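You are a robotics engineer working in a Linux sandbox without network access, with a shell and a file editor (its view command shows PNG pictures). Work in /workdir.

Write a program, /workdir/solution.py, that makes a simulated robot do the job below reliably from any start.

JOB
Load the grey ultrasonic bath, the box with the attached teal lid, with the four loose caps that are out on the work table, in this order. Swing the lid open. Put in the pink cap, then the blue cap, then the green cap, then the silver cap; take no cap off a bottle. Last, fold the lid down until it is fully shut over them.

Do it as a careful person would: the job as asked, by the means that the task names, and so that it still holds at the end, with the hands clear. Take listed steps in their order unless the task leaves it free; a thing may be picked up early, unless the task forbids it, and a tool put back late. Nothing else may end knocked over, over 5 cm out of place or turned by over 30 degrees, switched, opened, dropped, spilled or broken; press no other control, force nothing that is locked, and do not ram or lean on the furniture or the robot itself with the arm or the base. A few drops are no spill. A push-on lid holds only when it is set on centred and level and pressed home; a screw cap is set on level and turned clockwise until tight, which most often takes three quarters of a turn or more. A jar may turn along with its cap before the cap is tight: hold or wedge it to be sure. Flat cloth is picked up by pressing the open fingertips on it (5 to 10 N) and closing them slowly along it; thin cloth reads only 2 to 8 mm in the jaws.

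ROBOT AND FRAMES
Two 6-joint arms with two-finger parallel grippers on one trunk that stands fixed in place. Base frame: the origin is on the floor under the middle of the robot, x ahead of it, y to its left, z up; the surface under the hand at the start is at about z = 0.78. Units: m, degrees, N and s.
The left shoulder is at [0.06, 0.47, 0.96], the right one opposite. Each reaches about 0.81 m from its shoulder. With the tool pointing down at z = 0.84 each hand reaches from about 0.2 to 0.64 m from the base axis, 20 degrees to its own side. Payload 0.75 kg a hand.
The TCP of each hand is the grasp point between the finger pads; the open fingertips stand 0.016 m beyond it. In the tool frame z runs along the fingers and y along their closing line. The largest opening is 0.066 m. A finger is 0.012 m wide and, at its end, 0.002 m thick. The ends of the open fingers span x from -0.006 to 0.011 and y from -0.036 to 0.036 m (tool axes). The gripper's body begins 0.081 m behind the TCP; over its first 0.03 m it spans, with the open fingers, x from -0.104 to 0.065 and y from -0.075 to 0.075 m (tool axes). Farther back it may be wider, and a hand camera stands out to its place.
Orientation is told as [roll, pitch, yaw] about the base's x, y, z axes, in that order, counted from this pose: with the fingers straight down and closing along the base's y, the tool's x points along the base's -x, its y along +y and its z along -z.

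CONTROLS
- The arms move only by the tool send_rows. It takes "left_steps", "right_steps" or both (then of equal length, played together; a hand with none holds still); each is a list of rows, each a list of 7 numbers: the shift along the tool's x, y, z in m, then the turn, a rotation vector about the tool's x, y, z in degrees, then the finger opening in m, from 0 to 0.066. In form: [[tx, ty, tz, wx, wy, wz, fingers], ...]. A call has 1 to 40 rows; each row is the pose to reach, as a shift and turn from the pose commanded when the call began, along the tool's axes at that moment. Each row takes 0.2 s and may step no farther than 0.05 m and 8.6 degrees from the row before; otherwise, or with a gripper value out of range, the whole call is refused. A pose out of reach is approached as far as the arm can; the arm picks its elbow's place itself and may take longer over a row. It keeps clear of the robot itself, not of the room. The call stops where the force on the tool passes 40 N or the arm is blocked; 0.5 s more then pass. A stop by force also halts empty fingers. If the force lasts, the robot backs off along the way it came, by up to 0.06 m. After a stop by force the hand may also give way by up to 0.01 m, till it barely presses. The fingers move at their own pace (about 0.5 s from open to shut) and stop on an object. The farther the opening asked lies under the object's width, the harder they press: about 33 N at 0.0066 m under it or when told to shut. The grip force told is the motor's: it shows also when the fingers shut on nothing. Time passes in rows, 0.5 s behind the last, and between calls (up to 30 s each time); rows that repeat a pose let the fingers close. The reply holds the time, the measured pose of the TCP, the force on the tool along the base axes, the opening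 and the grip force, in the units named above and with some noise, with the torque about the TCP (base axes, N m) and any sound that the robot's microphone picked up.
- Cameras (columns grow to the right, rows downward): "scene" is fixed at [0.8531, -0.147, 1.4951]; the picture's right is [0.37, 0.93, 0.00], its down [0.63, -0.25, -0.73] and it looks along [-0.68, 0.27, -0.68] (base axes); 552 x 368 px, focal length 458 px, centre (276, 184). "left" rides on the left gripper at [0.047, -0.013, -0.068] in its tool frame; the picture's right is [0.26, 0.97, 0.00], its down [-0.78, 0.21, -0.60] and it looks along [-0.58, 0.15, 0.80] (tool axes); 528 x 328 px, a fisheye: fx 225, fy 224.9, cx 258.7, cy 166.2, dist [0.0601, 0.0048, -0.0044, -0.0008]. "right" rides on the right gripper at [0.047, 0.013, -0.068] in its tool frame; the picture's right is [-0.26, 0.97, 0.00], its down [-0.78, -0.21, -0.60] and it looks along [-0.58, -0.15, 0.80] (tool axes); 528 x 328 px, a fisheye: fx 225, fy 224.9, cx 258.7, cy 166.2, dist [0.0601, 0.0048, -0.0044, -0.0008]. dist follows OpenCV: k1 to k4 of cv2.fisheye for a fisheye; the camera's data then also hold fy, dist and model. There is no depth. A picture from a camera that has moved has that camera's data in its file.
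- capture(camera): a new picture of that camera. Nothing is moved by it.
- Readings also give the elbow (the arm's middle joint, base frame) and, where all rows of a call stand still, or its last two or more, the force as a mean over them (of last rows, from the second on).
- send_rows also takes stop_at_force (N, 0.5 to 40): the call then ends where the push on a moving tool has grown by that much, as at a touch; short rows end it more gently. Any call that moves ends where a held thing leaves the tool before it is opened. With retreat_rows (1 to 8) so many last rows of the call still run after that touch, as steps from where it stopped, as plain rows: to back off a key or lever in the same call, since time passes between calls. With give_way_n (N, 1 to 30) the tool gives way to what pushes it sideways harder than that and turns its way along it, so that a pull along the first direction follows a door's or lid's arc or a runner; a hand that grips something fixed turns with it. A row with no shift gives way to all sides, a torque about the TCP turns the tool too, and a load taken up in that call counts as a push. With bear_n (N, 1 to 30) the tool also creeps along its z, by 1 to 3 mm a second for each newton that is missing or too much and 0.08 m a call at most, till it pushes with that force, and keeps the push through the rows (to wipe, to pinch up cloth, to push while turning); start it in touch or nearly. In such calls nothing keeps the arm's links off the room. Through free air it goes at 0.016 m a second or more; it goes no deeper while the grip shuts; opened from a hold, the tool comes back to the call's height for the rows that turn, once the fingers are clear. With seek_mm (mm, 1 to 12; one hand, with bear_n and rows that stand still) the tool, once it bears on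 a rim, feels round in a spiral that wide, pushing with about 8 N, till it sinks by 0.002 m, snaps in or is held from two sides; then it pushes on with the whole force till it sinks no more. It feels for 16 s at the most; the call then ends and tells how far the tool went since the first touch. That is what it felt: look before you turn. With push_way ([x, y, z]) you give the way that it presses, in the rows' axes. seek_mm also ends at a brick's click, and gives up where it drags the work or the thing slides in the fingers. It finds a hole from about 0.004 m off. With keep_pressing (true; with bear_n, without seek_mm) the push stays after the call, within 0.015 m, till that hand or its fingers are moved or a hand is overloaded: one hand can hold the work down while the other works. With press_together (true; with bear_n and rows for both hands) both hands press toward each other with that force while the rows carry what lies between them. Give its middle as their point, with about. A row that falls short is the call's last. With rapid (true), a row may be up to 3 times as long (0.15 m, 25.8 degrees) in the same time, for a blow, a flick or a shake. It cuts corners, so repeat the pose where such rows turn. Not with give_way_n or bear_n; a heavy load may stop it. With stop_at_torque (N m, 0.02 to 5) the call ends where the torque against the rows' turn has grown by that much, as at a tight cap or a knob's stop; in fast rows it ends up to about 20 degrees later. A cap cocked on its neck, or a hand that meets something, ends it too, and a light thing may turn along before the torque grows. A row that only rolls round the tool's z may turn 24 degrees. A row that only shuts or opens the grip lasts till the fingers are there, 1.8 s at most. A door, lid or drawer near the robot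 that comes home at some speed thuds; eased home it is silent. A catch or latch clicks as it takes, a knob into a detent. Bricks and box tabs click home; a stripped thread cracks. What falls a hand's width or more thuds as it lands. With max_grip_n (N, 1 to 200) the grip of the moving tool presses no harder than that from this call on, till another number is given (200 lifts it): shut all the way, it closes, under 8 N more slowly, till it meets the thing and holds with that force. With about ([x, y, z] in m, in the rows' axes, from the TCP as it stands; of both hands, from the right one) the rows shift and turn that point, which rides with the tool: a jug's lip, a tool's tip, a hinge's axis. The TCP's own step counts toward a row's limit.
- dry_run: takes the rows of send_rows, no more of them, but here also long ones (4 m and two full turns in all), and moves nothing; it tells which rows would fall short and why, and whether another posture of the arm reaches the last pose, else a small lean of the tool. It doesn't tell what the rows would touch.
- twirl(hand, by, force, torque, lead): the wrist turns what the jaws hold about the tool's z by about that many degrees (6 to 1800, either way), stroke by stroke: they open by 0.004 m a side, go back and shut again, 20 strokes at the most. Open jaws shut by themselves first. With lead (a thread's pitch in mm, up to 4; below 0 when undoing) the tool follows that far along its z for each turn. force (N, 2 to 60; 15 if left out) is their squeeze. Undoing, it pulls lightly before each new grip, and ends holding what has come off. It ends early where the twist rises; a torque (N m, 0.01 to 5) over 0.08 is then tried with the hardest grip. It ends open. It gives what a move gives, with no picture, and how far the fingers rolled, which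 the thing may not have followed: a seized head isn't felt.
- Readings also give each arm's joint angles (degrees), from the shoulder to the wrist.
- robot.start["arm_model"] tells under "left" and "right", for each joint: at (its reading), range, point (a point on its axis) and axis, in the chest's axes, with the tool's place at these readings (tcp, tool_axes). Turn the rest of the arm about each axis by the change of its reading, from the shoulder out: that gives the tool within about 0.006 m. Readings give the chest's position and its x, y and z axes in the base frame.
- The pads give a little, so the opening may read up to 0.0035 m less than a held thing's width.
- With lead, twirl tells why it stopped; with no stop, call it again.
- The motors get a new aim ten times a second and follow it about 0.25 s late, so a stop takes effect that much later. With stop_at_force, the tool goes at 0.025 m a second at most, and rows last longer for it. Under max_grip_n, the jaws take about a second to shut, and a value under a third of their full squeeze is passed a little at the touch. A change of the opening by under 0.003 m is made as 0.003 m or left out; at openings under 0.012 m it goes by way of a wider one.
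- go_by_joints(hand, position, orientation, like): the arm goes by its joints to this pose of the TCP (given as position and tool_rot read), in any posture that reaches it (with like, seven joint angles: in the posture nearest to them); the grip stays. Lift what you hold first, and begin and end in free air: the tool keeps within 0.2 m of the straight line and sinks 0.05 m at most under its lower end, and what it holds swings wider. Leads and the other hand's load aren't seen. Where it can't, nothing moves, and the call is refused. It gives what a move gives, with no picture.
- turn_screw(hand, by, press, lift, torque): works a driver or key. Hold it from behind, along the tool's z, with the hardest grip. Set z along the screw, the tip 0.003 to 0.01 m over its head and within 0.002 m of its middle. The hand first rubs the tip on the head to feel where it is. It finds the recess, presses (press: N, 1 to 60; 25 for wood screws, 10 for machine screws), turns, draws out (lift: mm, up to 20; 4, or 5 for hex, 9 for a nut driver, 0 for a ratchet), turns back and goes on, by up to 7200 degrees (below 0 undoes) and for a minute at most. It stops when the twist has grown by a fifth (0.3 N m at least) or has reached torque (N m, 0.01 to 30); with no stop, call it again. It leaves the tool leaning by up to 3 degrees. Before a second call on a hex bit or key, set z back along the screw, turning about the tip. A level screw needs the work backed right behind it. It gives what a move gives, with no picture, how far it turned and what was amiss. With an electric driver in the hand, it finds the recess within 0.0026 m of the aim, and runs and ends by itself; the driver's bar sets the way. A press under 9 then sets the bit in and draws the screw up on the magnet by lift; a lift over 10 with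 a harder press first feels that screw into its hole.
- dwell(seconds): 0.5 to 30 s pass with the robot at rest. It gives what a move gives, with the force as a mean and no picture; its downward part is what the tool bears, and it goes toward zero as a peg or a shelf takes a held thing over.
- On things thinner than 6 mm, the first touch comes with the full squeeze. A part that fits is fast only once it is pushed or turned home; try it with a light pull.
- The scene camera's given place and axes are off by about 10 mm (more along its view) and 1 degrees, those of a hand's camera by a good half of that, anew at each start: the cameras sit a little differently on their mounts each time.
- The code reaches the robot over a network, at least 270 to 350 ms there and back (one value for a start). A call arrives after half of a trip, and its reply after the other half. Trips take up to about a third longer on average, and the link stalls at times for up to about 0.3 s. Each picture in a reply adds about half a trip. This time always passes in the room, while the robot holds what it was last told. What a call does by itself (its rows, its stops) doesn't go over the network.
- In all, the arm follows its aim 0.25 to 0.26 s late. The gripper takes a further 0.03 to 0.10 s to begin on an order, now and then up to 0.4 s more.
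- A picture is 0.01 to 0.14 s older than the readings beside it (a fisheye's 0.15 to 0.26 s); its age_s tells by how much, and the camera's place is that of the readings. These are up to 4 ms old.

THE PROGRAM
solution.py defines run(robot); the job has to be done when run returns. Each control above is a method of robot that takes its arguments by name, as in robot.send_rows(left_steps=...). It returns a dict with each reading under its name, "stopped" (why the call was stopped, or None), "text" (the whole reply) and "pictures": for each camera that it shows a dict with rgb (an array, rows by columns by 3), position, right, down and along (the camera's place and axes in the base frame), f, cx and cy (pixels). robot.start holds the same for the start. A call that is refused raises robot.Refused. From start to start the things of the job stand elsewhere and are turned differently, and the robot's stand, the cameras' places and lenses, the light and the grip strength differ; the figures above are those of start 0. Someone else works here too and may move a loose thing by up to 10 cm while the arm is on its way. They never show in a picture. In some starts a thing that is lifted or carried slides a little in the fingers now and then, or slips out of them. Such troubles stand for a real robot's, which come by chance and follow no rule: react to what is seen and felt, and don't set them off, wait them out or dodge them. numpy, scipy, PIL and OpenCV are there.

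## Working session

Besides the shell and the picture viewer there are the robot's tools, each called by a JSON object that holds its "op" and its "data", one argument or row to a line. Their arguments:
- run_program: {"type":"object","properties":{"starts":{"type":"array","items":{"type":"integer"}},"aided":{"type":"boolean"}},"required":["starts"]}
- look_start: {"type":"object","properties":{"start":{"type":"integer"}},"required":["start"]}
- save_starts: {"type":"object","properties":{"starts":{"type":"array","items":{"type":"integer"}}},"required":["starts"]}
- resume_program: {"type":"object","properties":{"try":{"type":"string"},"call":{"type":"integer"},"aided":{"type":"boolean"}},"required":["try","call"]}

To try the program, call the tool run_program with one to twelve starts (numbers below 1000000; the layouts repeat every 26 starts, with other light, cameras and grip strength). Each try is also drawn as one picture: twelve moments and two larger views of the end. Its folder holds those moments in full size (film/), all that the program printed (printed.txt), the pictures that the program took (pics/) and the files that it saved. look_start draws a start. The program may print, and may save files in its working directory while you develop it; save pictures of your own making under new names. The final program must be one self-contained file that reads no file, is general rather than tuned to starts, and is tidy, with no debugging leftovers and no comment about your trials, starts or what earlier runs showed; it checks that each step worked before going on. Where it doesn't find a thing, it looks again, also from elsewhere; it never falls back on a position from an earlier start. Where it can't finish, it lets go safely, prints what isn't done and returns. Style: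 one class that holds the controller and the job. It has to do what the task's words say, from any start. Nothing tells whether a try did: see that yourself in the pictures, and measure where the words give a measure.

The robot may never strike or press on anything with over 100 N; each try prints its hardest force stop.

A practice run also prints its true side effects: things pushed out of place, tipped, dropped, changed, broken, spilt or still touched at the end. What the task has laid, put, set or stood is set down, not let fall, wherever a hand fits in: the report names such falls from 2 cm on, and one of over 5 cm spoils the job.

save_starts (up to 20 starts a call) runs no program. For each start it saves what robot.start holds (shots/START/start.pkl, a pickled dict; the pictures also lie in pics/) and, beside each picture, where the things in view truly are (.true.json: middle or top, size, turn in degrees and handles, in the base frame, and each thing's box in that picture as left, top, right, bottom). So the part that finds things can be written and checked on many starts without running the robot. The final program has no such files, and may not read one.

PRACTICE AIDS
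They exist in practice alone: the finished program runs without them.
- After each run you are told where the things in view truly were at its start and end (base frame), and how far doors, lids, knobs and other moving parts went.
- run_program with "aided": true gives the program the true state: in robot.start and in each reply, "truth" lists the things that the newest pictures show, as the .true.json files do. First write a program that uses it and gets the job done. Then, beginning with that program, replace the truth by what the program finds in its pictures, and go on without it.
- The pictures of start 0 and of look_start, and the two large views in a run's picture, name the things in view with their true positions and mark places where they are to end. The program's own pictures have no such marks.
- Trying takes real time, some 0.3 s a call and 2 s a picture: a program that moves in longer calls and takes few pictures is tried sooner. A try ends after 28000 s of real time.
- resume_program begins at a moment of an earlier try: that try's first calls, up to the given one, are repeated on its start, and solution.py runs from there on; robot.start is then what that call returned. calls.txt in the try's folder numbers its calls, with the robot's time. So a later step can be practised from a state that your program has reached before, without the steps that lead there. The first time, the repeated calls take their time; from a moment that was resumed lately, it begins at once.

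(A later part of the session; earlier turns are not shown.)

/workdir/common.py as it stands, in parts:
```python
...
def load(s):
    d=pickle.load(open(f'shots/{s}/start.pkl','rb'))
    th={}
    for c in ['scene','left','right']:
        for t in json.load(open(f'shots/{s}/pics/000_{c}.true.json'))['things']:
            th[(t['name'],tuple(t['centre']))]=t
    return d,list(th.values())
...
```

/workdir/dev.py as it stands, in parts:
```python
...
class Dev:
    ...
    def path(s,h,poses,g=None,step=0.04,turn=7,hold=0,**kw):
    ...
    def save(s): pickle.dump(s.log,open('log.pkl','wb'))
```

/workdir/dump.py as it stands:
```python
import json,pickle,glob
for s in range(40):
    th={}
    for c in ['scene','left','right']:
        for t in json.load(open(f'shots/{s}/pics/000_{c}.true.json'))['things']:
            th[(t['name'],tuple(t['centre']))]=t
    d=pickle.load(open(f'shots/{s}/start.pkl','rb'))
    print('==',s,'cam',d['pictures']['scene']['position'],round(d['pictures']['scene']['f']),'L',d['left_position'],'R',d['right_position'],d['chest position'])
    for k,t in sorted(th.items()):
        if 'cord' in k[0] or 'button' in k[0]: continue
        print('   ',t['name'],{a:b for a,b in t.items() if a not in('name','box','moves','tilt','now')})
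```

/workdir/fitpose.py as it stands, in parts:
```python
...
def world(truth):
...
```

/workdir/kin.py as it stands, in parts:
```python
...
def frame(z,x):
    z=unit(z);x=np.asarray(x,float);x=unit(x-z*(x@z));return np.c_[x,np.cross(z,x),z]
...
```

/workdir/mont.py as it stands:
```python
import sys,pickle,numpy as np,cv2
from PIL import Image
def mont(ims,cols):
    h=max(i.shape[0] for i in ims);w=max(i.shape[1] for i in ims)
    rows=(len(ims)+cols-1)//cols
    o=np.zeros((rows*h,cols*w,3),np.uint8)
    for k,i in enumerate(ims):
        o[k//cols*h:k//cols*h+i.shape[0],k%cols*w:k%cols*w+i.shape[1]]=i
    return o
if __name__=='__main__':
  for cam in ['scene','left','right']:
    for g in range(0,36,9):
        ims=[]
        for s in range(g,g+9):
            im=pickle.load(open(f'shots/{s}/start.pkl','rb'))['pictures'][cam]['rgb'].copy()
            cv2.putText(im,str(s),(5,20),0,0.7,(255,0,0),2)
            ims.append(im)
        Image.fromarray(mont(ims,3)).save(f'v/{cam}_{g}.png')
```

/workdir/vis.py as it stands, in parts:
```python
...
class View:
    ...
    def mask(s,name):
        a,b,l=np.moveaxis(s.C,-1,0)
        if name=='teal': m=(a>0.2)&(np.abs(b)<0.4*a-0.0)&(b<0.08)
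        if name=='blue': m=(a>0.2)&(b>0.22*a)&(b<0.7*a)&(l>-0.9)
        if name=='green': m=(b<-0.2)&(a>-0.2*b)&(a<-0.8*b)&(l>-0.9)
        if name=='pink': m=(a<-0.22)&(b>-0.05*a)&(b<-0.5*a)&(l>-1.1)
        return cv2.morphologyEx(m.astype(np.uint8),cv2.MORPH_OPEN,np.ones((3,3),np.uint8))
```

View /workdir/v/b.png

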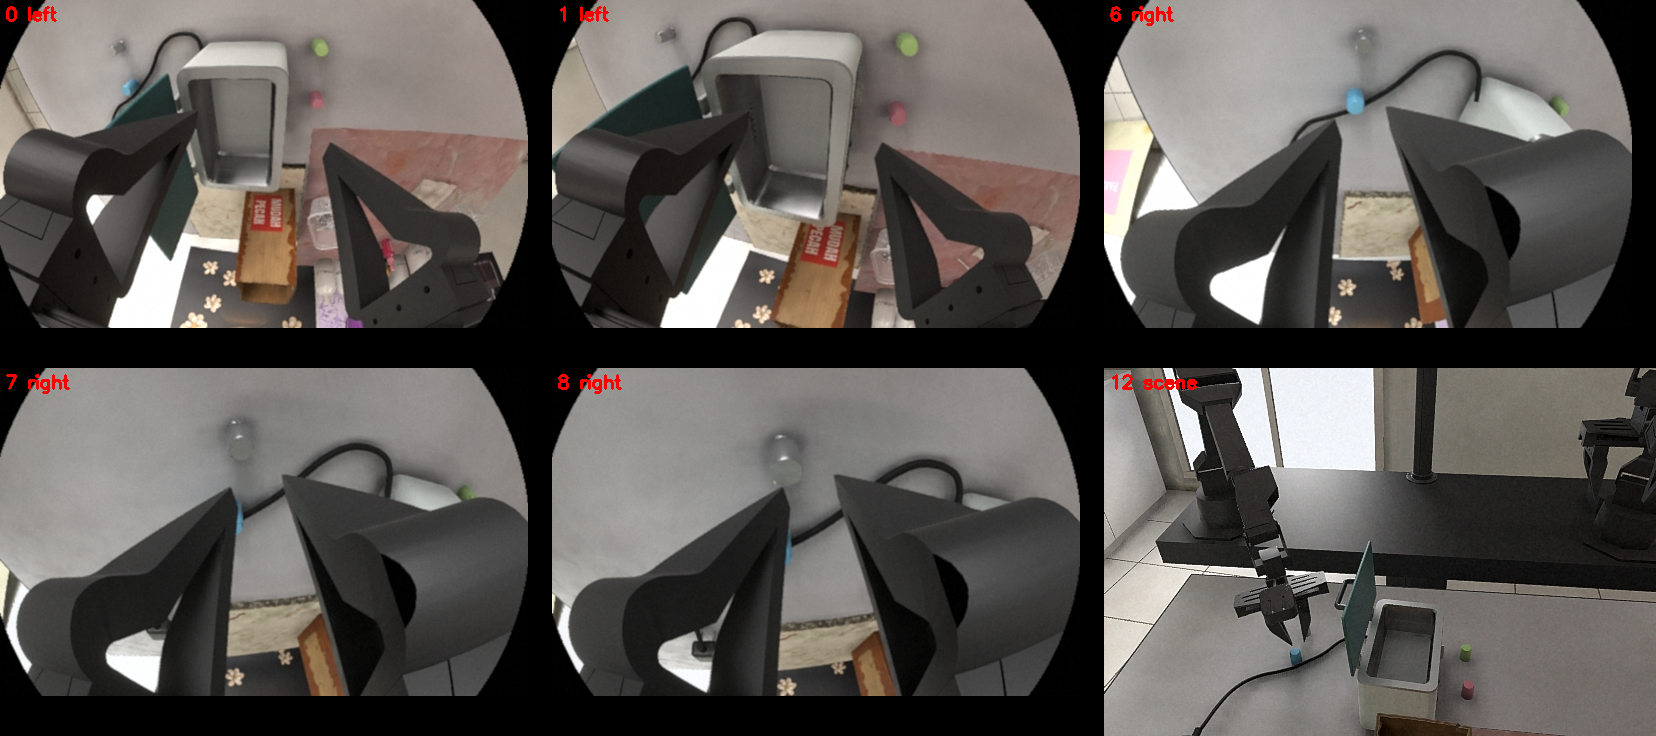

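View /workdir/v/a.png

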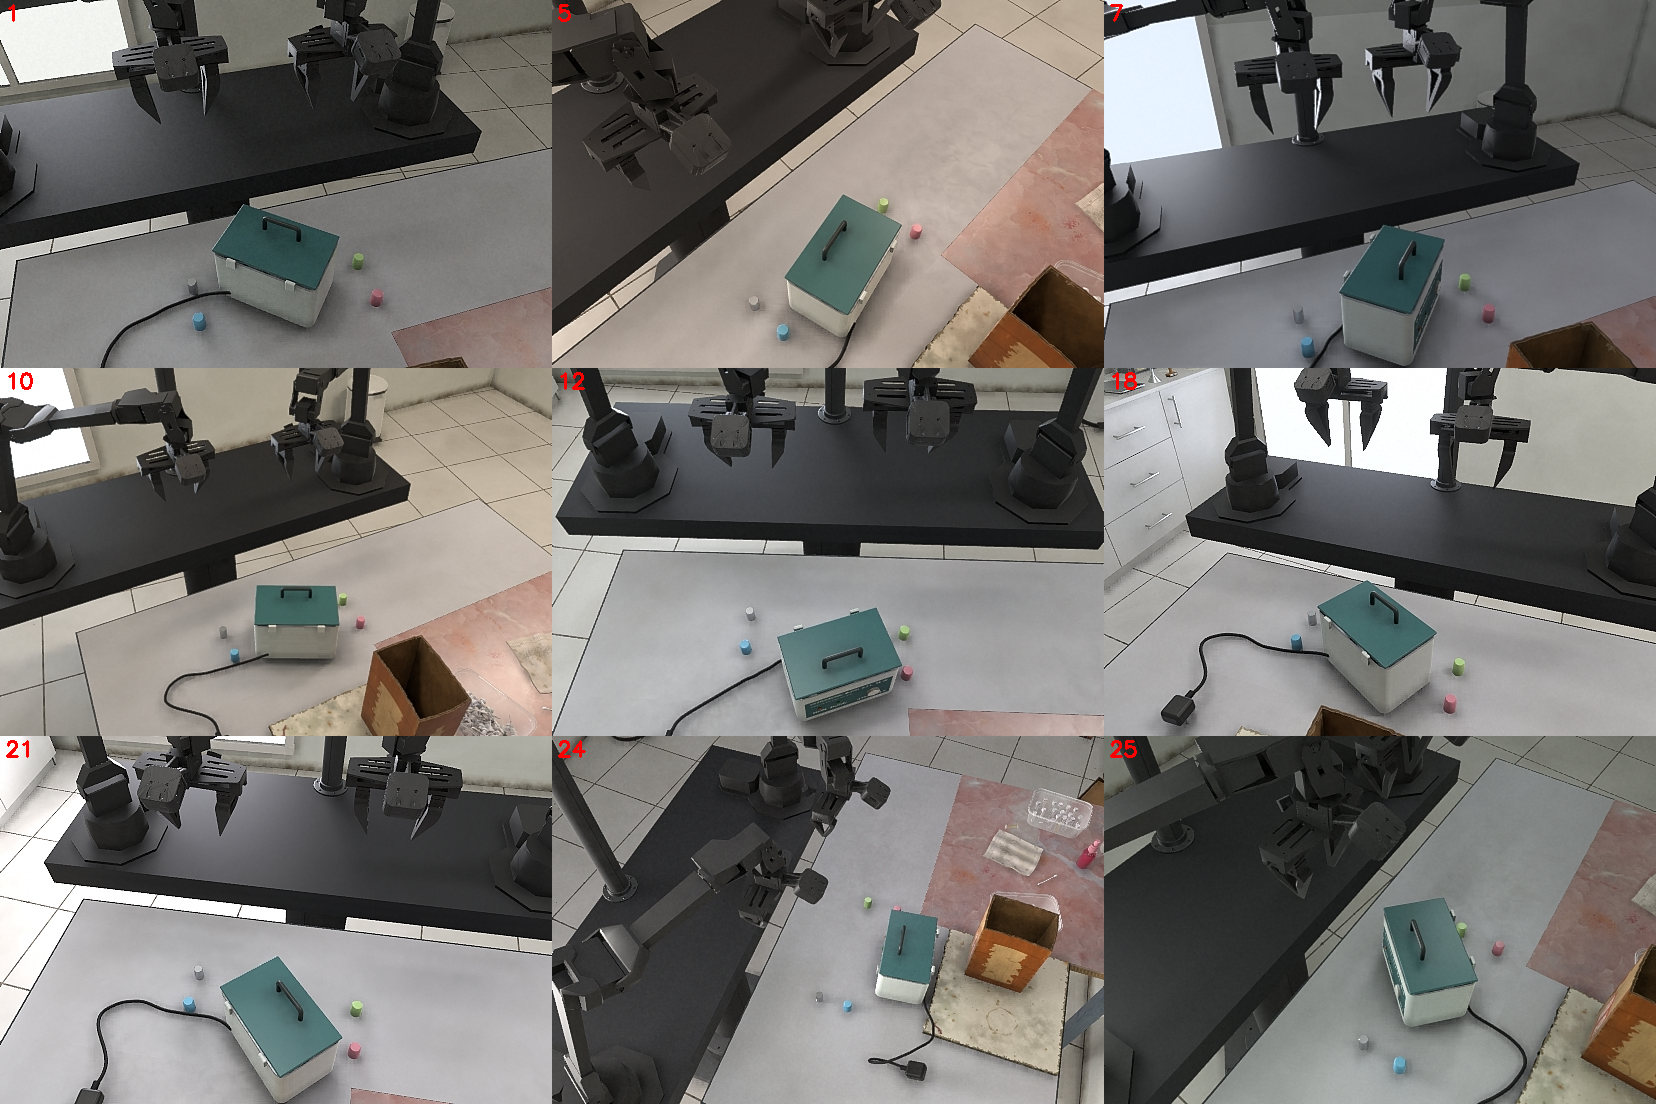

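```bash
mkdir -p /workdir/old && cd /workdir && mv t?.py quiet.py dump.py old/ 2>/dev/null; cat > core.py <<'EOF'
"""Load the four loose caps into the ultrasonic bath, then shut its lid.

The joint readings and the camera mounts are several millimetres and degrees off, so a Kalman
filter estimates these errors together with the places of the bath, its lid and the caps, from
outlines in the pictures. Every move is searched against a model of the hand and of the things
round it, and is sent with the friction of the joints made up for.
Lengths are in metres and angles in radians.
"""
from types import SimpleNamespace

import cv2
import numpy as np
from scipy.ndimage import map_coordinates
from scipy.spatial.transform import Rotation

DEG = np.pi / 180
X, Y, Z = 0, 1, 2

# The robot.
HANDS = ("left", "right")
SIDE = {"left": 1, "right": -1}
SHOULDER = {hand: np.array([0.06, 0.47 * SIDE[hand], 0.96]) for hand in HANDS}
PARKING = {hand: np.array([0.28, 0.42 * SIDE[hand], 1.1]) for hand in HANDS}
UPPER_ARM, CRANK, FOREARM, WRIST = np.hypot(0.3, 0.06), np.arctan2(0.06, 0.3), 0.3, 0.1997
LOWEST = np.array([-100, -60, 28, -145, 14, -158]) * DEG
HIGHEST = np.array([100, 65, 140, 145, 108, 158]) * DEG
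SAG = np.array([0.02, 1.36, 0.18, 0.07, 0.16, 0.0]) * DEG
FRICTION = np.array([0.16, 0.96, 0.41, 0.25, 0.25, 0.27]) * DEG
DOWN = np.diag([-1.0, 1.0, -1.0])
WIDE_OPEN = 0.066
PAD_X = 0.004
# Sections of a finger: z, lowest and highest x, inner and outer y beyond half the opening.
FINGER = np.array([[-0.073, -0.020, 0.020, 0.006, 0.026],
                   [-0.048, -0.028, 0.028, 0.006, 0.026],
                   [-0.033, -0.018, 0.023, 0.004, 0.022],
                   [-0.012, -0.0105, 0.0165, 0.002, 0.0138],
                   [0.016, -0.001, 0.009, 0.0, 0.001]])
# The outline of a fingertip as the hand's camera sees it.
FINGERTIP = np.array([[0.01459, 0.01377, -0.012], [0.00923, 0.00023, 0.016],
                      [-0.00092, 0.0, 0.016], [-0.01046, 0.00251, -0.012]])

# The work. The bath's frame has x along the hinge and y toward it; the lid's lies in the hinge.
TABLE, TANK_FLOOR, RIM = 0.78, 0.835, 0.901
WORK_AREA = np.array([[0.23, -0.42], [0.67, 0.42]])
BODY_HALF = np.array([0.088, 0.056])
TANK_HALF, TANK_CORNER = np.array([0.074, 0.042]), 0.012
HINGE = np.array([0.0, 0.060, RIM])
LID_CENTRE, LID_HALF = np.array([0.0, -0.0615, 0.0015]), np.array([0.088, 0.056, 0.0015])
BAR, BAR_HALF, BAR_RADIUS = np.array([0.0, -0.080, 0.029]), 0.028, 0.004
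CAP_SIZE = {"pink": (0.0105, 0.0135), "blue": (0.0105, 0.0135),
            "green": (0.0105, 0.0135), "silver": (0.0085, 0.014)}

# The filter's state.
BATH, LID, BATH_AND_LID = slice(0, 3), 3, slice(0, 4)
OFFSETS = {"left": slice(4, 10), "right": slice(10, 16)}
MOUNT = {"left": slice(16, 22), "right": slice(22, 28), "scene": slice(28, 34)}
PLAY = slice(34, 40)
CAP = {name: slice(40 + 3 * i, 43 + 3 * i) for i, name in enumerate(CAP_SIZE)}
BATH_DOUBT = np.array([0.08, 0.08, 2.0])
OFFSET_DOUBT = np.array([1.3, 1.3, 1.3, 2.3, 2.3, 2.3]) * DEG
PLAY_DOUBT = np.array([0.08, 0.08, 0.1, 0.25, 0.25, 0.25]) * DEG
HAND_MOUNT_DOUBT = np.repeat([0.0055, 0.5 * DEG], 3)
SCENE_MOUNT_DOUBT = np.repeat([0.010, 1.0 * DEG], 3)
CAP_DOUBT = np.array([0.02, 0.02, 0.3])


# ---------------------------------------------------------------------------- geometry

def norm(v):
    return np.linalg.norm(v, axis=-1)


def unit(v):
    return v / (norm(v)[..., None] + 1e-12)


def dot(a, b):
    return (a * b).sum(-1)


def vector(*parts):
    return np.stack(np.broadcast_arrays(*parts), -1)


def apply(R, v):
    return (R @ np.asarray(v)[..., None])[..., 0]


def back(R):
    return np.swapaxes(R, -1, -2)


def turn(axis, angle):
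    """Rotation matrices about one of the axes."""
    i, j = (axis + 1) % 3, (axis + 2) % 3
    R = np.zeros(np.shape(angle) + (3, 3))
    R[..., axis, axis] = 1
    R[..., i, i] = R[..., j, j] = np.cos(angle)
    R[..., j, i] = np.sin(angle)
    R[..., i, j] = -np.sin(angle)
    return R


def aimed(heading, lean, side):
    """Tool orientation: down, turned to a heading, leant about its closing line and across it."""
    return turn(Z, heading) @ turn(X, side) @ turn(Y, lean) @ DOWN


def forward(hand, q):
    """Position and orientation of the tool, and the elbow's place, at these joint angles."""
    swivel = turn(Z, q[..., 0])
    elbow = SHOULDER[hand] + UPPER_ARM * (swivel @ turn(Y, q[..., 1] + CRANK))[..., Z]
    forearm = swivel @ turn(Y, q[..., 1] + q[..., 2])
    R = forearm @ turn(Z, q[..., 3]) @ turn(Y, q[..., 4]) @ turn(Z, q[..., 5])
    return elbow + FOREARM * forearm[..., Z] + WRIST * R[..., Z], R, elbow


def inverse(hand, p, R):
    """Joint angles for a pose of the tool; out of reach, the elbow's falls below its range."""
    w = p - WRIST * R[..., Z] - SHOULDER[hand]
    swivel = np.arctan2(w[..., Y], w[..., X])
    c = (dot(w, w) - UPPER_ARM ** 2 - FOREARM ** 2) / (2 * UPPER_ARM * FOREARM)
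    bend = np.arccos(np.clip(c, -1, 1)) - np.maximum(c - 1, 0)
    lift = (np.arctan2(norm(w[..., :2]), w[..., Z])
            - np.arctan2(FOREARM * np.sin(bend), UPPER_ARM + FOREARM * np.cos(bend)))
    M = back(turn(Z, swivel) @ turn(Y, lift + bend)) @ R
    return vector(swivel, lift - CRANK, bend + CRANK, np.arctan2(M[..., 1, 2], M[..., 0, 2]),
                  np.arccos(np.clip(M[..., 2, 2], -1, 1)), np.arctan2(M[..., 2, 1], -M[..., 2, 0]))


def subdivide(hand, path, shift, swing):
    """The joint path in steps that shift and swing the tool by no more than about this much."""
    p, R, _ = forward(hand, path)
    swings = np.maximum(Rotation.from_matrix(back(R[:-1]) @ R[1:]).magnitude(),
                        np.abs(np.diff(path, axis=0)).max(1))
    counts = np.maximum(norm(np.diff(p, axis=0)) / shift, swings / swing).astype(int) + 1
    return np.vstack([path[:1]] + [np.linspace(a, b, n + 1)[1:]
                                   for a, b, n in zip(path, path[1:], counts)])


def hand_spheres(hand, gap):
    """Centres in the tool's frame and radii of spheres that cover the hand and its wrist."""
    z = np.linspace(FINGER[0, 0], FINGER[-1, 0], 11)
    low, high, inner, outer = (np.interp(z, FINGER[:, 0], column) for column in FINGER.T[1:])
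    edges = [(low, inner), (high, inner), (low, outer), (high, outer), ((low + high) / 2, outer)]
    fingers = [vector(x, sign * (y + gap / 2), z, 0.0) for x, y in edges for sign in (1, -1)]
    rail = [(x, y, -0.087, 0.016) for x in (-0.008, 0.008) for y in np.linspace(-0.064, 0.064, 7)]
    housing = [(x, y, z, 0.02) for x, z in ((-0.1, -0.11), (-0.08, -0.122)) for y in (-0.01, 0.01)]
    rest = [(-0.05, 0, -0.12, 0.02), (-0.015, 0, -0.11, 0.033), (0.028, 0, -0.095, 0.016),
            (0.052, -0.015 * SIDE[hand], -0.082, 0.016),
            (0, 0, -0.14, 0.035), (0, 0, -0.17, 0.035), (0, 0, -0.2, 0.035)]
    spheres = np.vstack(fingers + rail + housing + rest)
    return spheres[:, :3], spheres[:, 3]


def box_distance(points, centre, half):
    """Signed distance from a box; the points' coordinates come as a list of arrays."""
    beyond = [np.abs(p - float(c)) - float(h) for p, c, h in zip(points, centre, half)]
    outside = np.sqrt(sum(np.maximum(d, 0) ** 2 for d in beyond))
    return outside + np.minimum(np.maximum.reduce(beyond), 0)


def lid_pose(state):
    """The lid's frame for states that begin with the bath's x, y, heading and the lid's angle."""
    bath = turn(Z, state[..., 2])
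    origin = vector(state[..., 0], state[..., 1], 0.0) + bath @ HINGE
    return origin, bath @ turn(X, -state[..., LID])


def evolve(rng, cost, population, spread, rounds=8, brood=300, bounds=(-np.inf, np.inf)):
    """Random search: mutate the best of a population by ever less. Gives them and their costs."""
    costs = cost(population)
    for k in range(rounds):
        best = np.argsort(costs)[:max(4, brood // 10)]
        parents = population[rng.choice(best, brood)]
        sizes = 0.65 ** k * rng.uniform(0.2, 1.0, (brood, 1))
        young = np.clip(parents + sizes * spread * rng.normal(size=parents.shape), *bounds)
        population, costs = np.vstack([population[best], young]), np.r_[costs[best], cost(young)]
    return population[costs.argmin()], costs.min()


# ---------------------------------------------------------------------------- pictures

def project(lens, Q):
    """Pixels of points given in the camera's frame."""
    focal = np.array([lens["f"], lens.get("fy", lens["f"])])
    centre = np.array([lens["cx"], lens["cy"]]) - 0.5
    if lens.get("model") != "fisheye":
        return centre + focal * Q[..., :2] / np.maximum(Q[..., 2:], 1e-3)
    angle = np.minimum(np.arctan2(norm(Q[..., :2]), Q[..., Z]), 1.6)
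    bent = angle * np.polyval([*lens["dist"][::-1], 1], angle ** 2)
    return centre + focal * unit(Q[..., :2]) * bent[..., None]


def pick(image, pixels):
    """The image's values at the nearest pixels."""
    height, width = image.shape[:2]
    at = np.clip(pixels + 0.5, 0, [width - 1, height - 1]).astype(int)
    return image[at[..., 1], at[..., 0]]


def log_colours(smooth):
    """Green over red, blue over green and brightness, as logarithms."""
    red, green, blue = np.moveaxis(np.log(smooth + 6), -1, 0)
    return vector(green - red, blue - green, green)


def valid_pixels(lens):
    """Where the picture shows the room: off its border, and inside a fisheye's circle."""
    height, width = lens["rgb"].shape[:2]
    valid = np.zeros((height, width), bool)
    valid[2:-2, 2:-2] = True
    if lens.get("model") == "fisheye":
        rows, columns = np.indices(valid.shape)
        valid &= np.hypot(columns - lens["cx"], rows - lens["cy"]) < 0.475 * width
    return valid


def classify(colours, valid):
    """For each part, an image: 1 where it has the part's colour, -1 where not, 0 if unsure."""
    a, b, light = np.moveaxis(colours, -1, 0)
    masks = {"lid": (a > 0.14) & (np.abs(b) < 0.35 * a) & (b < 0.08),
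             "pink": (a < -0.2) & (b > -0.02 * a) & (b < -0.5 * a) & (light > -1.5),
             "blue": (a > 0.18) & (b > 0.2 * a) & (b < 0.8 * a) & (light > -1.2),
             "green": (b < -0.18) & (a > -0.15 * b) & (a < -0.9 * b) & (light > -1.2),
             "silver": (np.hypot(a, b) < 0.12) & (light > -1.0),
             "fingers": light < -0.6}
    other = np.where(light > -0.7, -1, 0)
    square = np.ones((3, 3), np.uint8)
    return {part: np.where(cv2.morphologyEx(mask.astype(np.uint8), cv2.MORPH_OPEN, square), 1, other)
            * valid for part, mask in masks.items()}


def edge_directions(smooth):
    """Doubled-angle direction of the edge at each pixel, fading to nothing in the grain."""
    gx, gy = (cv2.Sobel(smooth, cv2.CV_32F, *order) / 8 for order in ((1, 0), (0, 1)))
    tensor = vector(dot(gx, gx) - dot(gy, gy), 2 * dot(gx, gy), dot(gx, gx) + dot(gy, gy))
    tensor = cv2.GaussianBlur(tensor, (0, 0), 0.7)
    grain = 3 * np.percentile(tensor[..., 2][smooth[..., 1] > 40], 30) + 2
    return tensor[..., :2] / (tensor[..., 2:] + grain)


def find_edges(view, part, pixels, normals, reach):
    """How far along each normal the part's edge lies, and where one was found."""
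    steps = np.arange(-reach - 0.75, reach + 0.8, 0.25)
    line = pixels[:, None] + steps[:, None] * normals[:, None]
    profile = vector(*(map_coordinates(plane, [line[..., 1], line[..., 0]], order=1, mode="nearest")
                       for plane in np.moveaxis(view.smooth, -1, 0)))
    contrast = norm(profile[:, 6:] - profile[:, :-6])
    steps, line = steps[3:-3], line[:, 3:-3]
    inside, outside = (pick(view.kinds[part], line + k * normals[:, None]) for k in (-2.5, 3))
    fits = (inside == 1) & ((outside != 0) if part == "silver" else (outside == -1))
    peak = (contrast * fits * np.exp(-0.5 * (steps / reach) ** 2)).argmax(1)[:, None]
    top = np.take_along_axis(contrast, peak, 1)
    weights = np.maximum(contrast - 0.7 * top, 0) * (np.abs(steps - steps[peak]) < 1.6) + 1e-9
    found = np.take_along_axis(fits, peak, 1) & (top > 3) & (np.abs(steps[peak]) < reach - 0.2)
    return weights @ steps / weights.sum(1), found[:, 0]


def lid_outline(eye):
    """Points on the lid's silhouette as seen from eye, and outward directions; in its frame."""
    eye = eye - LID_CENTRE
    points, outward = [], []
    for axis, count in ((X, 14), (Y, 22)):
        for sign in (1, -1):
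            edge = np.zeros((count, 3))
            edge[:, axis] = sign * LID_HALF[axis]
            edge[:, 1 - axis] = np.linspace(-1, 1, count) * (LID_HALF[1 - axis] - 0.005)
            edge[:, Z] = LID_HALF[Z] * np.sign(eye[Z]) * np.sign(LID_HALF[axis] - sign * eye[axis])
            across = unit(np.cross(np.eye(3)[1 - axis], edge - eye))
            points.append(edge + LID_CENTRE)
            outward.append(across * np.sign(dot(across, edge))[:, None])
    return np.vstack(points), np.vstack(outward)


def fingers_outline(eye, gap):
    """Points on the fingertips' silhouettes, and outward directions; in the tool's frame."""
    points, outward = [], []
    for sign in (1, -1):
        corners = (FINGERTIP + [0, gap / 2, 0]) * [1, sign, 1]
        for a, b, count in zip(corners, corners[1:], (12, 3, 12)):
            edge = np.linspace(a, b, count + 2)[1:-1]
            across = unit(np.cross(b - a, edge - eye))
            points.append(edge)
            outward.append(across * np.sign(dot(across, edge - corners.mean(0)))[:, None])
    return np.vstack(points), np.vstack(outward)


def cap_outline(eye, radius, half):
    """Points on a cap's silhouette, and outward directions; in its frame, z being its axis."""
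    sight = unit(-eye)[..., None, :]
    sideways = unit(np.cross([0.0, 0.0, 1.0], sight))
    angles = np.r_[(np.arange(20) + 0.5) * np.pi / 10, np.repeat([0, np.pi], 4)][:, None]
    outward = np.cos(angles) * sideways + np.sin(angles) * np.cross(sight, sideways)
    ends = np.sign(outward[..., Z] - radius * sight[..., Z] / norm(eye)[..., None])
    ends[..., 20:] = np.tile(np.linspace(-0.7, 0.7, 4), 2)
    return radius * unit(outward * [1, 1, 0]) + vector(0, 0, half * ends), outward


class BathLoader:
    """The estimate of the scene, the controller of both arms and the job."""

    def __init__(self, robot):
        self.robot = robot
        self.reading = robot.start
        self.rng = np.random.default_rng(0)
        doubts = np.r_[BATH_DOUBT, 0.3 * DEG, OFFSET_DOUBT, OFFSET_DOUBT, HAND_MOUNT_DOUBT,
                       HAND_MOUNT_DOUBT, SCENE_MOUNT_DOUBT, PLAY_DOUBT, np.tile(CAP_DOUBT, 4)]
        self.state = np.zeros(len(doubts))
        self.state[:2] = WORK_AREA.mean(0)
        self.covariance = np.diag(doubts ** 2)
        self.bath_known = False
        self.caps = {name: SimpleNamespace(known=False, lying=False, floor=TABLE)
                     for name in CAP_SIZE}
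        self.white = {}
        self.gap = {hand: WIDE_OPEN for hand in HANDS}

    # ------------------------------------------------------------------------ seeing

    def tool_reading(self, hand):
        rotation = Rotation.from_euler("xyz", self.reading[f"{hand}_tool_rot"], degrees=True)
        return np.array(self.reading[f"{hand}_position"]), rotation.as_matrix() @ DOWN

    def forget(self, where, doubt):
        """Make a part of the state this uncertain, and independent of the rest."""
        self.covariance[where, :] = self.covariance[:, where] = 0
        self.covariance[where, where] = np.diag(np.square(doubt))

    def prepare(self, camera, lens):
        """A picture with its camera's place (on the hand, for a hand's camera) and its colours."""
        p = np.array(lens["position"])
        R = Rotation.from_matrix(np.c_[lens["right"], lens["down"], lens["along"]]).as_matrix()
        view = SimpleNamespace(camera=camera, lens=lens, p=p, R=R, valid=valid_pixels(lens))
        if camera in HANDS:
            tool, axes = self.tool_reading(camera)
            view.p, view.R = axes.T @ (p - tool), axes.T @ R
            view.joints = inverse(camera, tool, axes)
            view.gap = self.reading[f"{camera}_finger_gap"]
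        self.state[PLAY] = 0
        self.forget(PLAY, PLAY_DOUBT)
        view.smooth = cv2.GaussianBlur(lens["rgb"].astype(np.float32), (0, 0), 0.8)
        colours = log_colours(view.smooth)
        if camera not in self.white:
            self.white[camera] = self.table_colour(view, colours)
        view.kinds = classify(colours - self.white[camera], view.valid)
        view.edges = edge_directions(view.smooth)
        return view

    def table_colour(self, view, colours):
        """How the grey table looks to this camera."""
        spots = vector(*np.meshgrid(np.arange(0.3, 0.6, 0.01), np.arange(-0.4, 0.4, 0.01)), TABLE)
        pixels = self.pixels(view, spots)
        seen = pick(colours, pixels)[pick(view.valid, pixels)]
        if len(seen) < 50:
            seen = colours[view.valid]
        seen = seen[norm(seen[:, :2]) <= max(0.2, np.percentile(norm(seen[:, :2]), 20))]
        return np.median(seen[seen[:, 2] > np.percentile(seen[:, 2], 75) - 0.4], 0)

    def camera_pose(self, view, state):
        error = state[..., MOUNT[view.camera]]
        p = view.p + error[..., :3]
        R = turn(X, error[..., 3]) @ turn(Y, error[..., 4]) @ turn(Z, error[..., 5]) @ view.R
        if view.camera in HANDS:
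            tool, axes = self.part_pose("fingers", state, view)
            return tool + apply(axes, p), axes @ R
        return p, R

    def part_pose(self, part, state, view=None):
        """The frame of the lid, of the fingers in a view, or of a cap."""
        if part == "lid":
            return lid_pose(state)
        if part == "fingers":
            joints = view.joints + state[..., OFFSETS[view.camera]] + state[..., PLAY]
            return forward(view.camera, joints)[:2]
        return self.cap_pose(part, state[..., CAP[part]], self.caps[part])

    @staticmethod
    def cap_pose(name, place, rest):
        radius, half = CAP_SIZE[name]
        height = rest.floor + (radius if rest.lying else half)
        return (vector(place[..., X], place[..., Y], height),
                turn(Z, place[..., 2]) @ turn(Y, rest.lying * np.pi / 2))

    def pixels(self, view, points):
        p, R = self.camera_pose(view, self.state)
        return project(view.lens, (points - p) @ R)

    def part_pixels(self, view, part, state, points):
        """Pixels of points on a part, for one state or for many."""
        p, R = self.camera_pose(view, state)
        origin, axes = self.part_pose(part, state, view)
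        shift = apply(back(R), origin - p)[..., None, :]
        return project(view.lens, points @ (back(axes) @ R) + shift)

    def outline(self, view, part, state):
        origin, axes = self.part_pose(part, state, view)
        eye = axes.T @ (self.camera_pose(view, state)[0] - origin)
        if part == "lid":
            return lid_outline(eye)
        if part == "fingers":
            return fingers_outline(eye, view.gap)
        return cap_outline(eye, *CAP_SIZE[part])

    def match(self, view, part, tries=1500):
        """Among the states that the filter allows, the one whose outline suits the picture best."""
        root = np.linalg.cholesky(self.covariance)
        if part == "lid":
            angles = np.linspace(0, 2 * np.pi, 32, endpoint=False)
            ring = vector(np.cos(angles), np.sin(angles), 0.0)
            ring /= np.abs(ring).max(1, keepdims=True)
            layers = [(LID_CENTRE + ring * (LID_HALF - depth), LID_CENTRE + ring * (LID_HALF + depth))
                      for depth in (0.004, 0.012, 0.03)]
        else:
            points, outward = self.outline(view, part, self.state)
            layers = [(points - depth * outward, points + depth * outward) for depth in (0.001, 0.002)]
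        inner, outer = (np.vstack(side) for side in zip(*layers))
        bar = BAR + np.linspace(-BAR_HALF, BAR_HALF, 7)[:, None] * [1, 0, 0]

        def cost(draws):
            states = self.state + draws @ root.T
            inside, outside = (pick(view.kinds[part], self.part_pixels(view, part, states, points))
                               for points in (inner, outer))
            misses = (0.5 * (inside == -1) + 0.5 * (outside == 1) - (inside == 1) * (outside == -1))
            total = misses.mean(1) + 0.001 * dot(draws, draws)
            if part == "lid":
                covered = pick(view.kinds[part], self.part_pixels(view, part, states, bar)) == 1
                total += 0.3 * covered.mean(1) * (states[:, LID] < 30 * DEG)
            return total

        draws = self.rng.normal(size=(tries, len(self.state))) * self.rng.uniform(0, 1.5, (tries, 1))
        return self.state + root @ evolve(self.rng, cost, draws, 0.5, rounds=9)[0]

    def fuse(self, view, part, state, reaches, least, surprise):
        """Fit a part's outline to the picture's edges, beginning at this state. The filter takes
        the fit if at least that share of the outline is met and it isn't too surprising."""
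        prior = np.linalg.inv(self.covariance)
        nudges = np.vstack([np.zeros(len(state)), 1e-6 * np.eye(len(state))])
        for reach in reaches:
            points, outward = self.outline(view, part, state)
            pixels = self.part_pixels(view, part, state, points)
            normals = unit(self.part_pixels(view, part, state, points + 1e-4 * outward) - pixels)
            offsets, found = find_edges(view, part, pixels, normals, reach)
            if found.sum() < 6:
                return False
            edges = (pixels + offsets[:, None] * normals)[found]
            for _ in range(3):
                errors = dot(self.part_pixels(view, part, state + nudges, points[found]) - edges,
                             normals[found])
                slopes = (errors[1:] - errors[0]) / 1e-6
                weights = 1 / (1 + (3 * errors[0] / reach) ** 2)
                information = prior + (slopes * weights) @ slopes.T
                pull = prior @ (self.state - state) - slopes @ (weights * errors[0])
                state = state + np.linalg.solve(information, pull)
        met = (np.abs(errors[0]) < 1.2).sum() / len(points)
        change = state - self.state
        self.note = (part, round(met, 2), round(change @ prior @ change, 1))
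        if met < least or change @ prior @ change > surprise:
            return False
        if part == "lid" and self.lid_misfit(view, state) > 0.12:
            return False
        covariance = np.linalg.inv(information)
        self.state, self.covariance = state, (covariance + covariance.T) / 2
        return True

    def lid_misfit(self, view, state):
        """The share of the lid's face where the picture clearly shows something else."""
        grid = vector(*np.meshgrid(np.linspace(-0.9, 0.9, 12), np.linspace(-0.9, 0.9, 8)), 0.0)
        face = LID_CENTRE + LID_HALF * grid.reshape(-1, 3)
        origin, axes = lid_pose(state)
        face = face[self.in_sight(self.camera_pose(view, state)[0], origin + face @ axes.T, state, False)]
        return (pick(view.kinds["lid"], self.part_pixels(view, "lid", state, face)) == -1).sum() / 96

    def see_lid(self, view):
        """Update the bath and its lid from a view; if they aren't where they were, search anew."""
        reaches = (8, 5, 3, 2)
        if self.bath_known:
            if self.fuse(view, "lid", self.match(view, "lid"), reaches, 0.2, 50):
                return True
            if self.lid_misfit(view, self.state) < 0.25:
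                return False
        before = self.covariance.copy()
        if self.bath_known:
            self.forget(BATH_AND_LID, [0.05, 0.05, 20 * DEG, 20 * DEG])
        if self.fuse(view, "lid", self.match(view, "lid", 6000), reaches, 0.45, 50):
            self.bath_known = True
            return True
        self.covariance = before
        return False

    def in_sight(self, eye, points, state=None, with_lid=True):
        """Whether the lines from the eye to the points pass the bath's walls and its lid."""
        state = self.state if state is None else state
        origin, bath = vector(state[X], state[Y], 0.0), turn(Z, state[2])
        a, b = np.broadcast_arrays((eye - origin) @ bath, (points - origin) @ bath)
        with np.errstate(divide="ignore", invalid="ignore"):
            corner = np.r_[BODY_HALF + 0.002, RIM - 0.002]
            low, high = (-corner - a) / (b - a), (corner - a) / (b - a)
            enter, leave = np.minimum(low, high).max(-1), np.maximum(low, high).min(-1)
            clear = (enter > leave) | (enter > 1) | (leave < 0)
            at_rim = a + (b - a) * high[..., 2:]
            clear |= ((np.abs(at_rim[..., :2]) < TANK_HALF) & (np.abs(b[..., :2]) < TANK_HALF)).all(-1)
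            if with_lid:
                a, b = ((v - HINGE) @ turn(X, -state[LID]) - LID_CENTRE for v in (a, b))
                crossing = a + (b - a) * a[..., 2:] / (a - b)[..., 2:]
                clear &= (a[..., Z] * b[..., Z] > 0) | (np.abs(crossing) > LID_HALF).any(-1)
        return clear

    def spot_cap(self, view, name, rest, area):
        """The place in an area where a cap that rests like this suits the picture best; its score."""
        eye, axes = self.camera_pose(view, self.state)
        kind = view.kinds[name]

        def cost(places):
            centre, R = self.cap_pose(name, places, rest)
            points, outward = cap_outline(apply(back(R), eye - centre), *CAP_SIZE[name])
            rim, beyond, core = (project(view.lens, (centre[:, None] + local @ back(R) - eye) @ axes)
                                 for local in (points, points + 0.004 * outward, 0.55 * points))
            nx, ny = np.moveaxis(unit(beyond - rim), -1, 0)
            edge = dot(pick(view.edges, rim), vector(nx * nx - ny * ny, 2 * nx * ny))
            filled = (pick(kind, core) == 1).mean(1)
            if name == "silver":
                return -edge.mean(1) * np.minimum(1.15 * filled, 1) ** 2
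            return -(0.8 * edge.mean(1) + 0.2) * filled + 0.3 * (pick(kind, beyond) == 1).mean(1)

        count = int(np.prod(area[1] - area[0]) / 0.0012 ** 2)
        places = self.rng.uniform([*area[0], 0], [*area[1], np.pi], (count, 3))
        centres = self.cap_pose(name, places, rest)[0]
        pixels = self.pixels(view, centres)
        busy = pick(cv2.GaussianBlur(view.edges, (0, 0), 1.0), pixels) if False else None
        keep = pick(kind, pixels) == 1
        places, centres, pixels = places[keep], centres[keep], pixels[keep]
        keep = self.in_sight(eye, centres) & (self.over_tank(centres) == (rest.floor == TANK_FLOOR))
        if not keep.any():
            return None, 0.0
        busy = pick(cv2.GaussianBlur(norm(view.edges) * (kind == 1), (0, 0), 8), pixels[keep])
        places = places[keep][np.argsort(-busy)[:12000]]
        place, worst = evolve(self.rng, cost, places, np.array([0.002, 0.002, 0.4]), 5, 150)
        return place, -worst

    def over_tank(self, points):
        local = (points[..., :2] - self.state[:2]) @ turn(Z, self.state[2])[:2, :2]
        return (np.abs(local) < BODY_HALF).all(-1)
EOF
cat > vtest.py <<'EOF'
import pickle,sys,time,numpy as np,cv2,common,fitpose,core
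from core import *
from types import SimpleNamespace as NS
np.set_printoptions(precision=3,suppress=True,linewidth=200)
def truth(s):
    d,T=common.load(s);W=fitpose.world(T);caps={k:v for k,v in W[2].items()}
    for t in T:
        if t['name']=='roll-on cap': caps['silver']=np.array(t['centre'])
    return d,np.array([W[0][0],W[0][1],np.arctan2(W[1][1,0],W[1][0,0])]),caps
if __name__=='__main__':
  for s in range(40):
    d,b,caps=truth(s);L=BathLoader(NS(start=d));t=time.time()
    v=L.prepare('scene',d['pictures']['scene']);ok=L.see_lid(v);e=L.state[:3]-b;e[2]=(e[2]+np.pi)%(2*np.pi)-np.pi
    out=[]
    for n in CAP_SIZE:
        p,sc=L.spot_cap(v,n,NS(lying=False,floor=TABLE),WORK_AREA)
        out.append(f"{n} {sc:.2f} "+('-' if p is None or n not in caps else f"{norm(p[:2]-caps[n][:2]-e[:2])*1000:.0f}"))
    print(s,ok,L.note,(e*[1000,1000,57.3]).round(1),out,round(time.time()-t,1))
EOF
python3 vtest.py
```

```text
0 True ('lid', np.float64(0.97), np.float64(2.8)) [ 5.8 -4.4 -0.4] ['pink 0.84 3', 'blue 0.86 3', 'green 0.80 1', 'silver 0.50 1'] 0.7
1 True ('lid', np.float64(0.89), np.float64(7.5)) [10.8 -9.2 -0.3] ['pink 0.76 3', 'blue 0.86 3', 'green 0.80 3', 'silver 0.48 6'] 0.7
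2 True ('lid', np.float64(0.96), np.float64(3.5)) [   7.4    6.  -179.9] ['pink 0.92 2', 'blue 0.18 6', 'green 0.81 3', 'silver 0.49 289'] 0.7
3 True ('lid', np.float64(1.0), np.float64(0.5)) [-2.9  3.9  0.2] ['pink 0.84 3', 'blue 0.81 2', 'green 0.82 5', 'silver 0.47 244'] 0.7
4 True ('lid', np.float64(0.93), np.float64(0.7)) [   0.9    1.2 -179.6] ['pink 0.69 0', 'blue 0.62 2', 'green 0.51 3', 'silver 0.73 2'] 0.6
5 True ('lid', np.float64(0.97), np.float64(1.6)) [-16.7 -28.1   0.5] ['pink 0.82 6', 'blue 0.83 4', 'green 0.76 6', 'silver 0.72 6'] 0.7
6 True ('lid', np.float64(0.9), np.float64(2.3)) [-9.   9.2  0.6] ['pink 0.80 5', 'blue 0.83 2', 'green 0.74 4', 'silver 0.64 308'] 0.7
7 True ('lid', np.float64(0.93), np.float64(6.6)) [ 8.2 -1.3  0.1] ['pink 0.87 3', 'blue 0.78 3', 'green 0.80 2', 'silver 0.74 3'] 0.6
8 True ('lid', np.float64(0.68), np.float64(6.2)) [ -2.1 -23.    0.9] ['pink 0.83 5', 'blue 0.85 2', 'green 0.77 5', 'silver 0.42 228'] 0.6
9 True ('lid', np.float64(0.62), np.float64(4.7)) [-7.4 18.7 -1.1] ['pink 0.88 2', 'blue 0.90 4', 'green 0.83 5', 'silver 0.68 4'] 0.6
10 True ('lid', np.float64(1.0), np.float64(1.2)) [ -17.1   -2.9 -179.1] ['pink 0.81 1', 'blue 0.71 3', 'green 0.75 3', 'silver 0.85 4'] 0.6
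11 True ('lid', np.float64(0.94), np.float64(3.6)) [-15.3  -1.7  -0.6] ['pink 0.87 1', 'blue 0.54 3', 'green 0.79 1', 'silver 0.76 3'] 0.6
12 True ('lid', np.float64(0.93), np.float64(1.4)) [-4.9 -3.9 -1. ] ['pink 0.76 4', 'blue 0.83 3', 'green 0.76 2', 'silver 0.76 4'] 0.6
13 True ('lid', np.float64(0.94), np.float64(4.7)) [-11.9 -16.9  -0.1] ['pink 0.81 4', 'blue 0.88 4', 'green 0.81 3', 'silver 0.75 5'] 0.7
14 True ('lid', np.float64(0.74), np.float64(2.2)) [-13.2  -5.4   0.9] ['pink 0.81 7', 'blue 0.84 2', 'green 0.77 8', 'silver 0.52 310'] 0.7
15 True ('lid', np.float64(0.93), np.float64(0.7)) [  -4.6    8.  -179.4] ['pink 0.74 3', 'blue 0.35 2', 'green 0.72 5', 'silver 0.70 15'] 0.7
16 True ('lid', np.float64(0.76), np.float64(0.6)) [-8.6 12.3 -0.4] ['pink 0.83 3', 'blue 0.82 2', 'green 0.84 6', 'silver 0.81 6'] 0.6
17 True ('lid', np.float64(0.78), np.float64(3.9)) [-11.3 -11.3  -2.1] ['pink 0.79 4', 'blue 0.85 7', 'green 0.79 3', 'silver 0.59 5'] 0.7
18 True ('lid', np.float64(0.96), np.float64(2.6)) [-13.5   4.   -0.2] ['pink 0.84 3', 'blue 0.67 2', 'green 0.86 5', 'silver 0.74 4'] 0.6
19 True ('lid', np.float64(1.0), np.float64(2.7)) [-0.4 10.  -0.7] ['pink 0.79 1', 'blue 0.88 3', 'green 0.72 2', 'silver 0.42 191'] 0.6
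20 True ('lid', np.float64(1.0), np.float64(3.2)) [   1.1    0.  -179.6] ['pink 0.87 3', 'blue 0.57 1', 'green 0.88 6', 'silver 0.49 196'] 0.6
21 True ('lid', np.float64(0.99), np.float64(3.4)) [ 4.7 12.3 -0.6] ['pink 0.83 3', 'blue 0.68 4', 'green 0.80 4', 'silver 0.74 4'] 0.6
22 True ('lid', np.float64(0.75), np.float64(3.2)) [0.1 7.5 0.3] ['pink 0.88 3', 'blue 0.91 5', 'green 0.83 4', 'silver 0.49 12'] 0.6
23 True ('lid', np.float64(0.89), np.float64(0.3)) [ -9.5  25.9 179.8] ['pink 0.80 2', 'blue 0.82 4', 'green 0.77 0', 'silver 0.52 3'] 0.5
24 True ('lid', np.float64(0.97), np.float64(4.2)) [ -1.1 -15.8   0.4] ['pink 0.12 5', 'blue 0.78 2', 'green 0.70 2', 'silver 0.74 2'] 0.6
25 True ('lid', np.float64(0.9), np.float64(0.7)) [  3.1 -10.9  -0.8] ['pink 0.84 4', 'blue 0.89 6', 'green 0.71 1', 'silver 0.59 4'] 0.6
26 True ('lid', np.float64(0.9), np.float64(0.7)) [-9.4  0.7  0.2] ['pink 0.82 5', 'blue 0.84 1', 'green 0.79 5', 'silver 0.42 198'] 0.5
27 True ('lid', np.float64(0.74), np.float64(3.5)) [-11.5  16.3  -0.3] ['pink 0.85 2', 'blue 0.87 7', 'green 0.81 3', 'silver 0.37 252'] 0.6
28 True ('lid', np.float64(0.93), np.float64(4.7)) [  -0.8   -0.6 -179.7] ['pink 0.81 3', 'blue 0.62 6', 'green 0.81 3', 'silver 0.78 5'] 0.6
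29 True ('lid', np.float64(0.83), np.float64(1.4)) [ 2.1  1.8 -0.5] ['pink 0.87 3', 'blue 0.85 4', 'green 0.84 3', 'silver 0.78 5'] 0.6
30 True ('lid', np.float64(0.85), np.float64(3.8)) [-5.  -1.9  0.4] ['pink 0.78 4', 'blue 0.61 4', 'green 0.76 4', 'silver 0.74 15'] 0.6
31 True ('lid', np.float64(0.99), np.float64(1.1)) [ 5.3 -4.6 -0.2] ['pink 0.79 3', 'blue 0.72 5', 'green 0.67 4', 'silver 0.48 303'] 0.6
32 True ('lid', np.float64(0.75), np.float64(3.3)) [-18.    3.5   0.1] ['pink 0.82 4', 'blue 0.82 4', 'green 0.73 4', 'silver 0.48 232'] 0.6
33 True ('lid', np.float64(0.94), np.float64(2.4)) [ 17.4 -23.2   0.2] ['pink 0.74 3', 'blue 0.65 3', 'green 0.71 2', 'silver 0.67 3'] 0.6
34 True ('lid', np.float64(0.88), np.float64(4.3)) [16.5 -8.4  0.1] ['pink 0.81 1', 'blue 0.87 0', 'green 0.77 1', 'silver 0.50 125'] 0.6
35 True ('lid', np.float64(0.76), np.float64(1.7)) [19.4  4.4  0. ] ['pink 0.84 1', 'blue 0.85 2', 'green 0.83 2', 'silver 0.58 3'] 0.6
36 True ('lid', np.float64(1.0), np.float64(5.1)) [-4.8 15.4 -1.4] ['pink 0.80 3', 'blue 0.68 5', 'green 0.76 4', 'silver 0.69 7'] 0.6
37 True ('lid', np.float64(1.0), np.float64(3.5)) [ 6.7 -3.1  0.5] ['pink 0.69 2', 'blue 0.67 2', 'green 0.67 4', 'silver 0.75 3'] 0.6
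38 True ('lid', np.float64(0.92), np.float64(6.0)) [-1.2  7.6  0.3] ['pink 0.88 2', 'blue 0.74 1', 'green 0.87 2', 'silver 0.57 198'] 0.6
39 True ('lid', np.float64(0.94), np.float64(2.4)) [-13.4  10.9  -0.8] ['pink 0.80 2', 'blue 0.77 3', 'green 0.67 1', 'silver 0.40 200'] 0.6
```

```bash
cd /workdir; cat > /tmp/a.py <<'EOF'
import sys;sys.path.insert(0,'/workdir')
from vtest import *
from mont import mont
from PIL import Image
ims=[]
for s in [2,3,6,8,14,19,20,26,27,31,32,34,38,39,15,22]:
    d,b,caps=truth(s);L=BathLoader(NS(start=d))
    v=L.prepare('scene',d['pictures']['scene']);ok=L.see_lid(v);e=L.state[:3]-b
    p,sc=L.spot_cap(v,'silver',NS(lying=False,floor=TABLE),WORK_AREA)
    for X in [np.r_[p[:2],0.794],caps.get('silver',np.zeros(3))+[e[0],e[1],0]]:
        u=L.pixels(v,X);im=cv2.getRectSubPix(v.lens['rgb'],(40,40),tuple(u));im=cv2.resize(im,None,fx=4,fy=4,interpolation=cv2.INTER_CUBIC);cv2.putText(im,f'{s}',(2,14),0,0.5,(255,0,0),1);ims.append(im)
Image.fromarray(mont(ims,8)).save('v/a.png')
EOF
python3 /tmp/a.py
```

```text
(no output)
```

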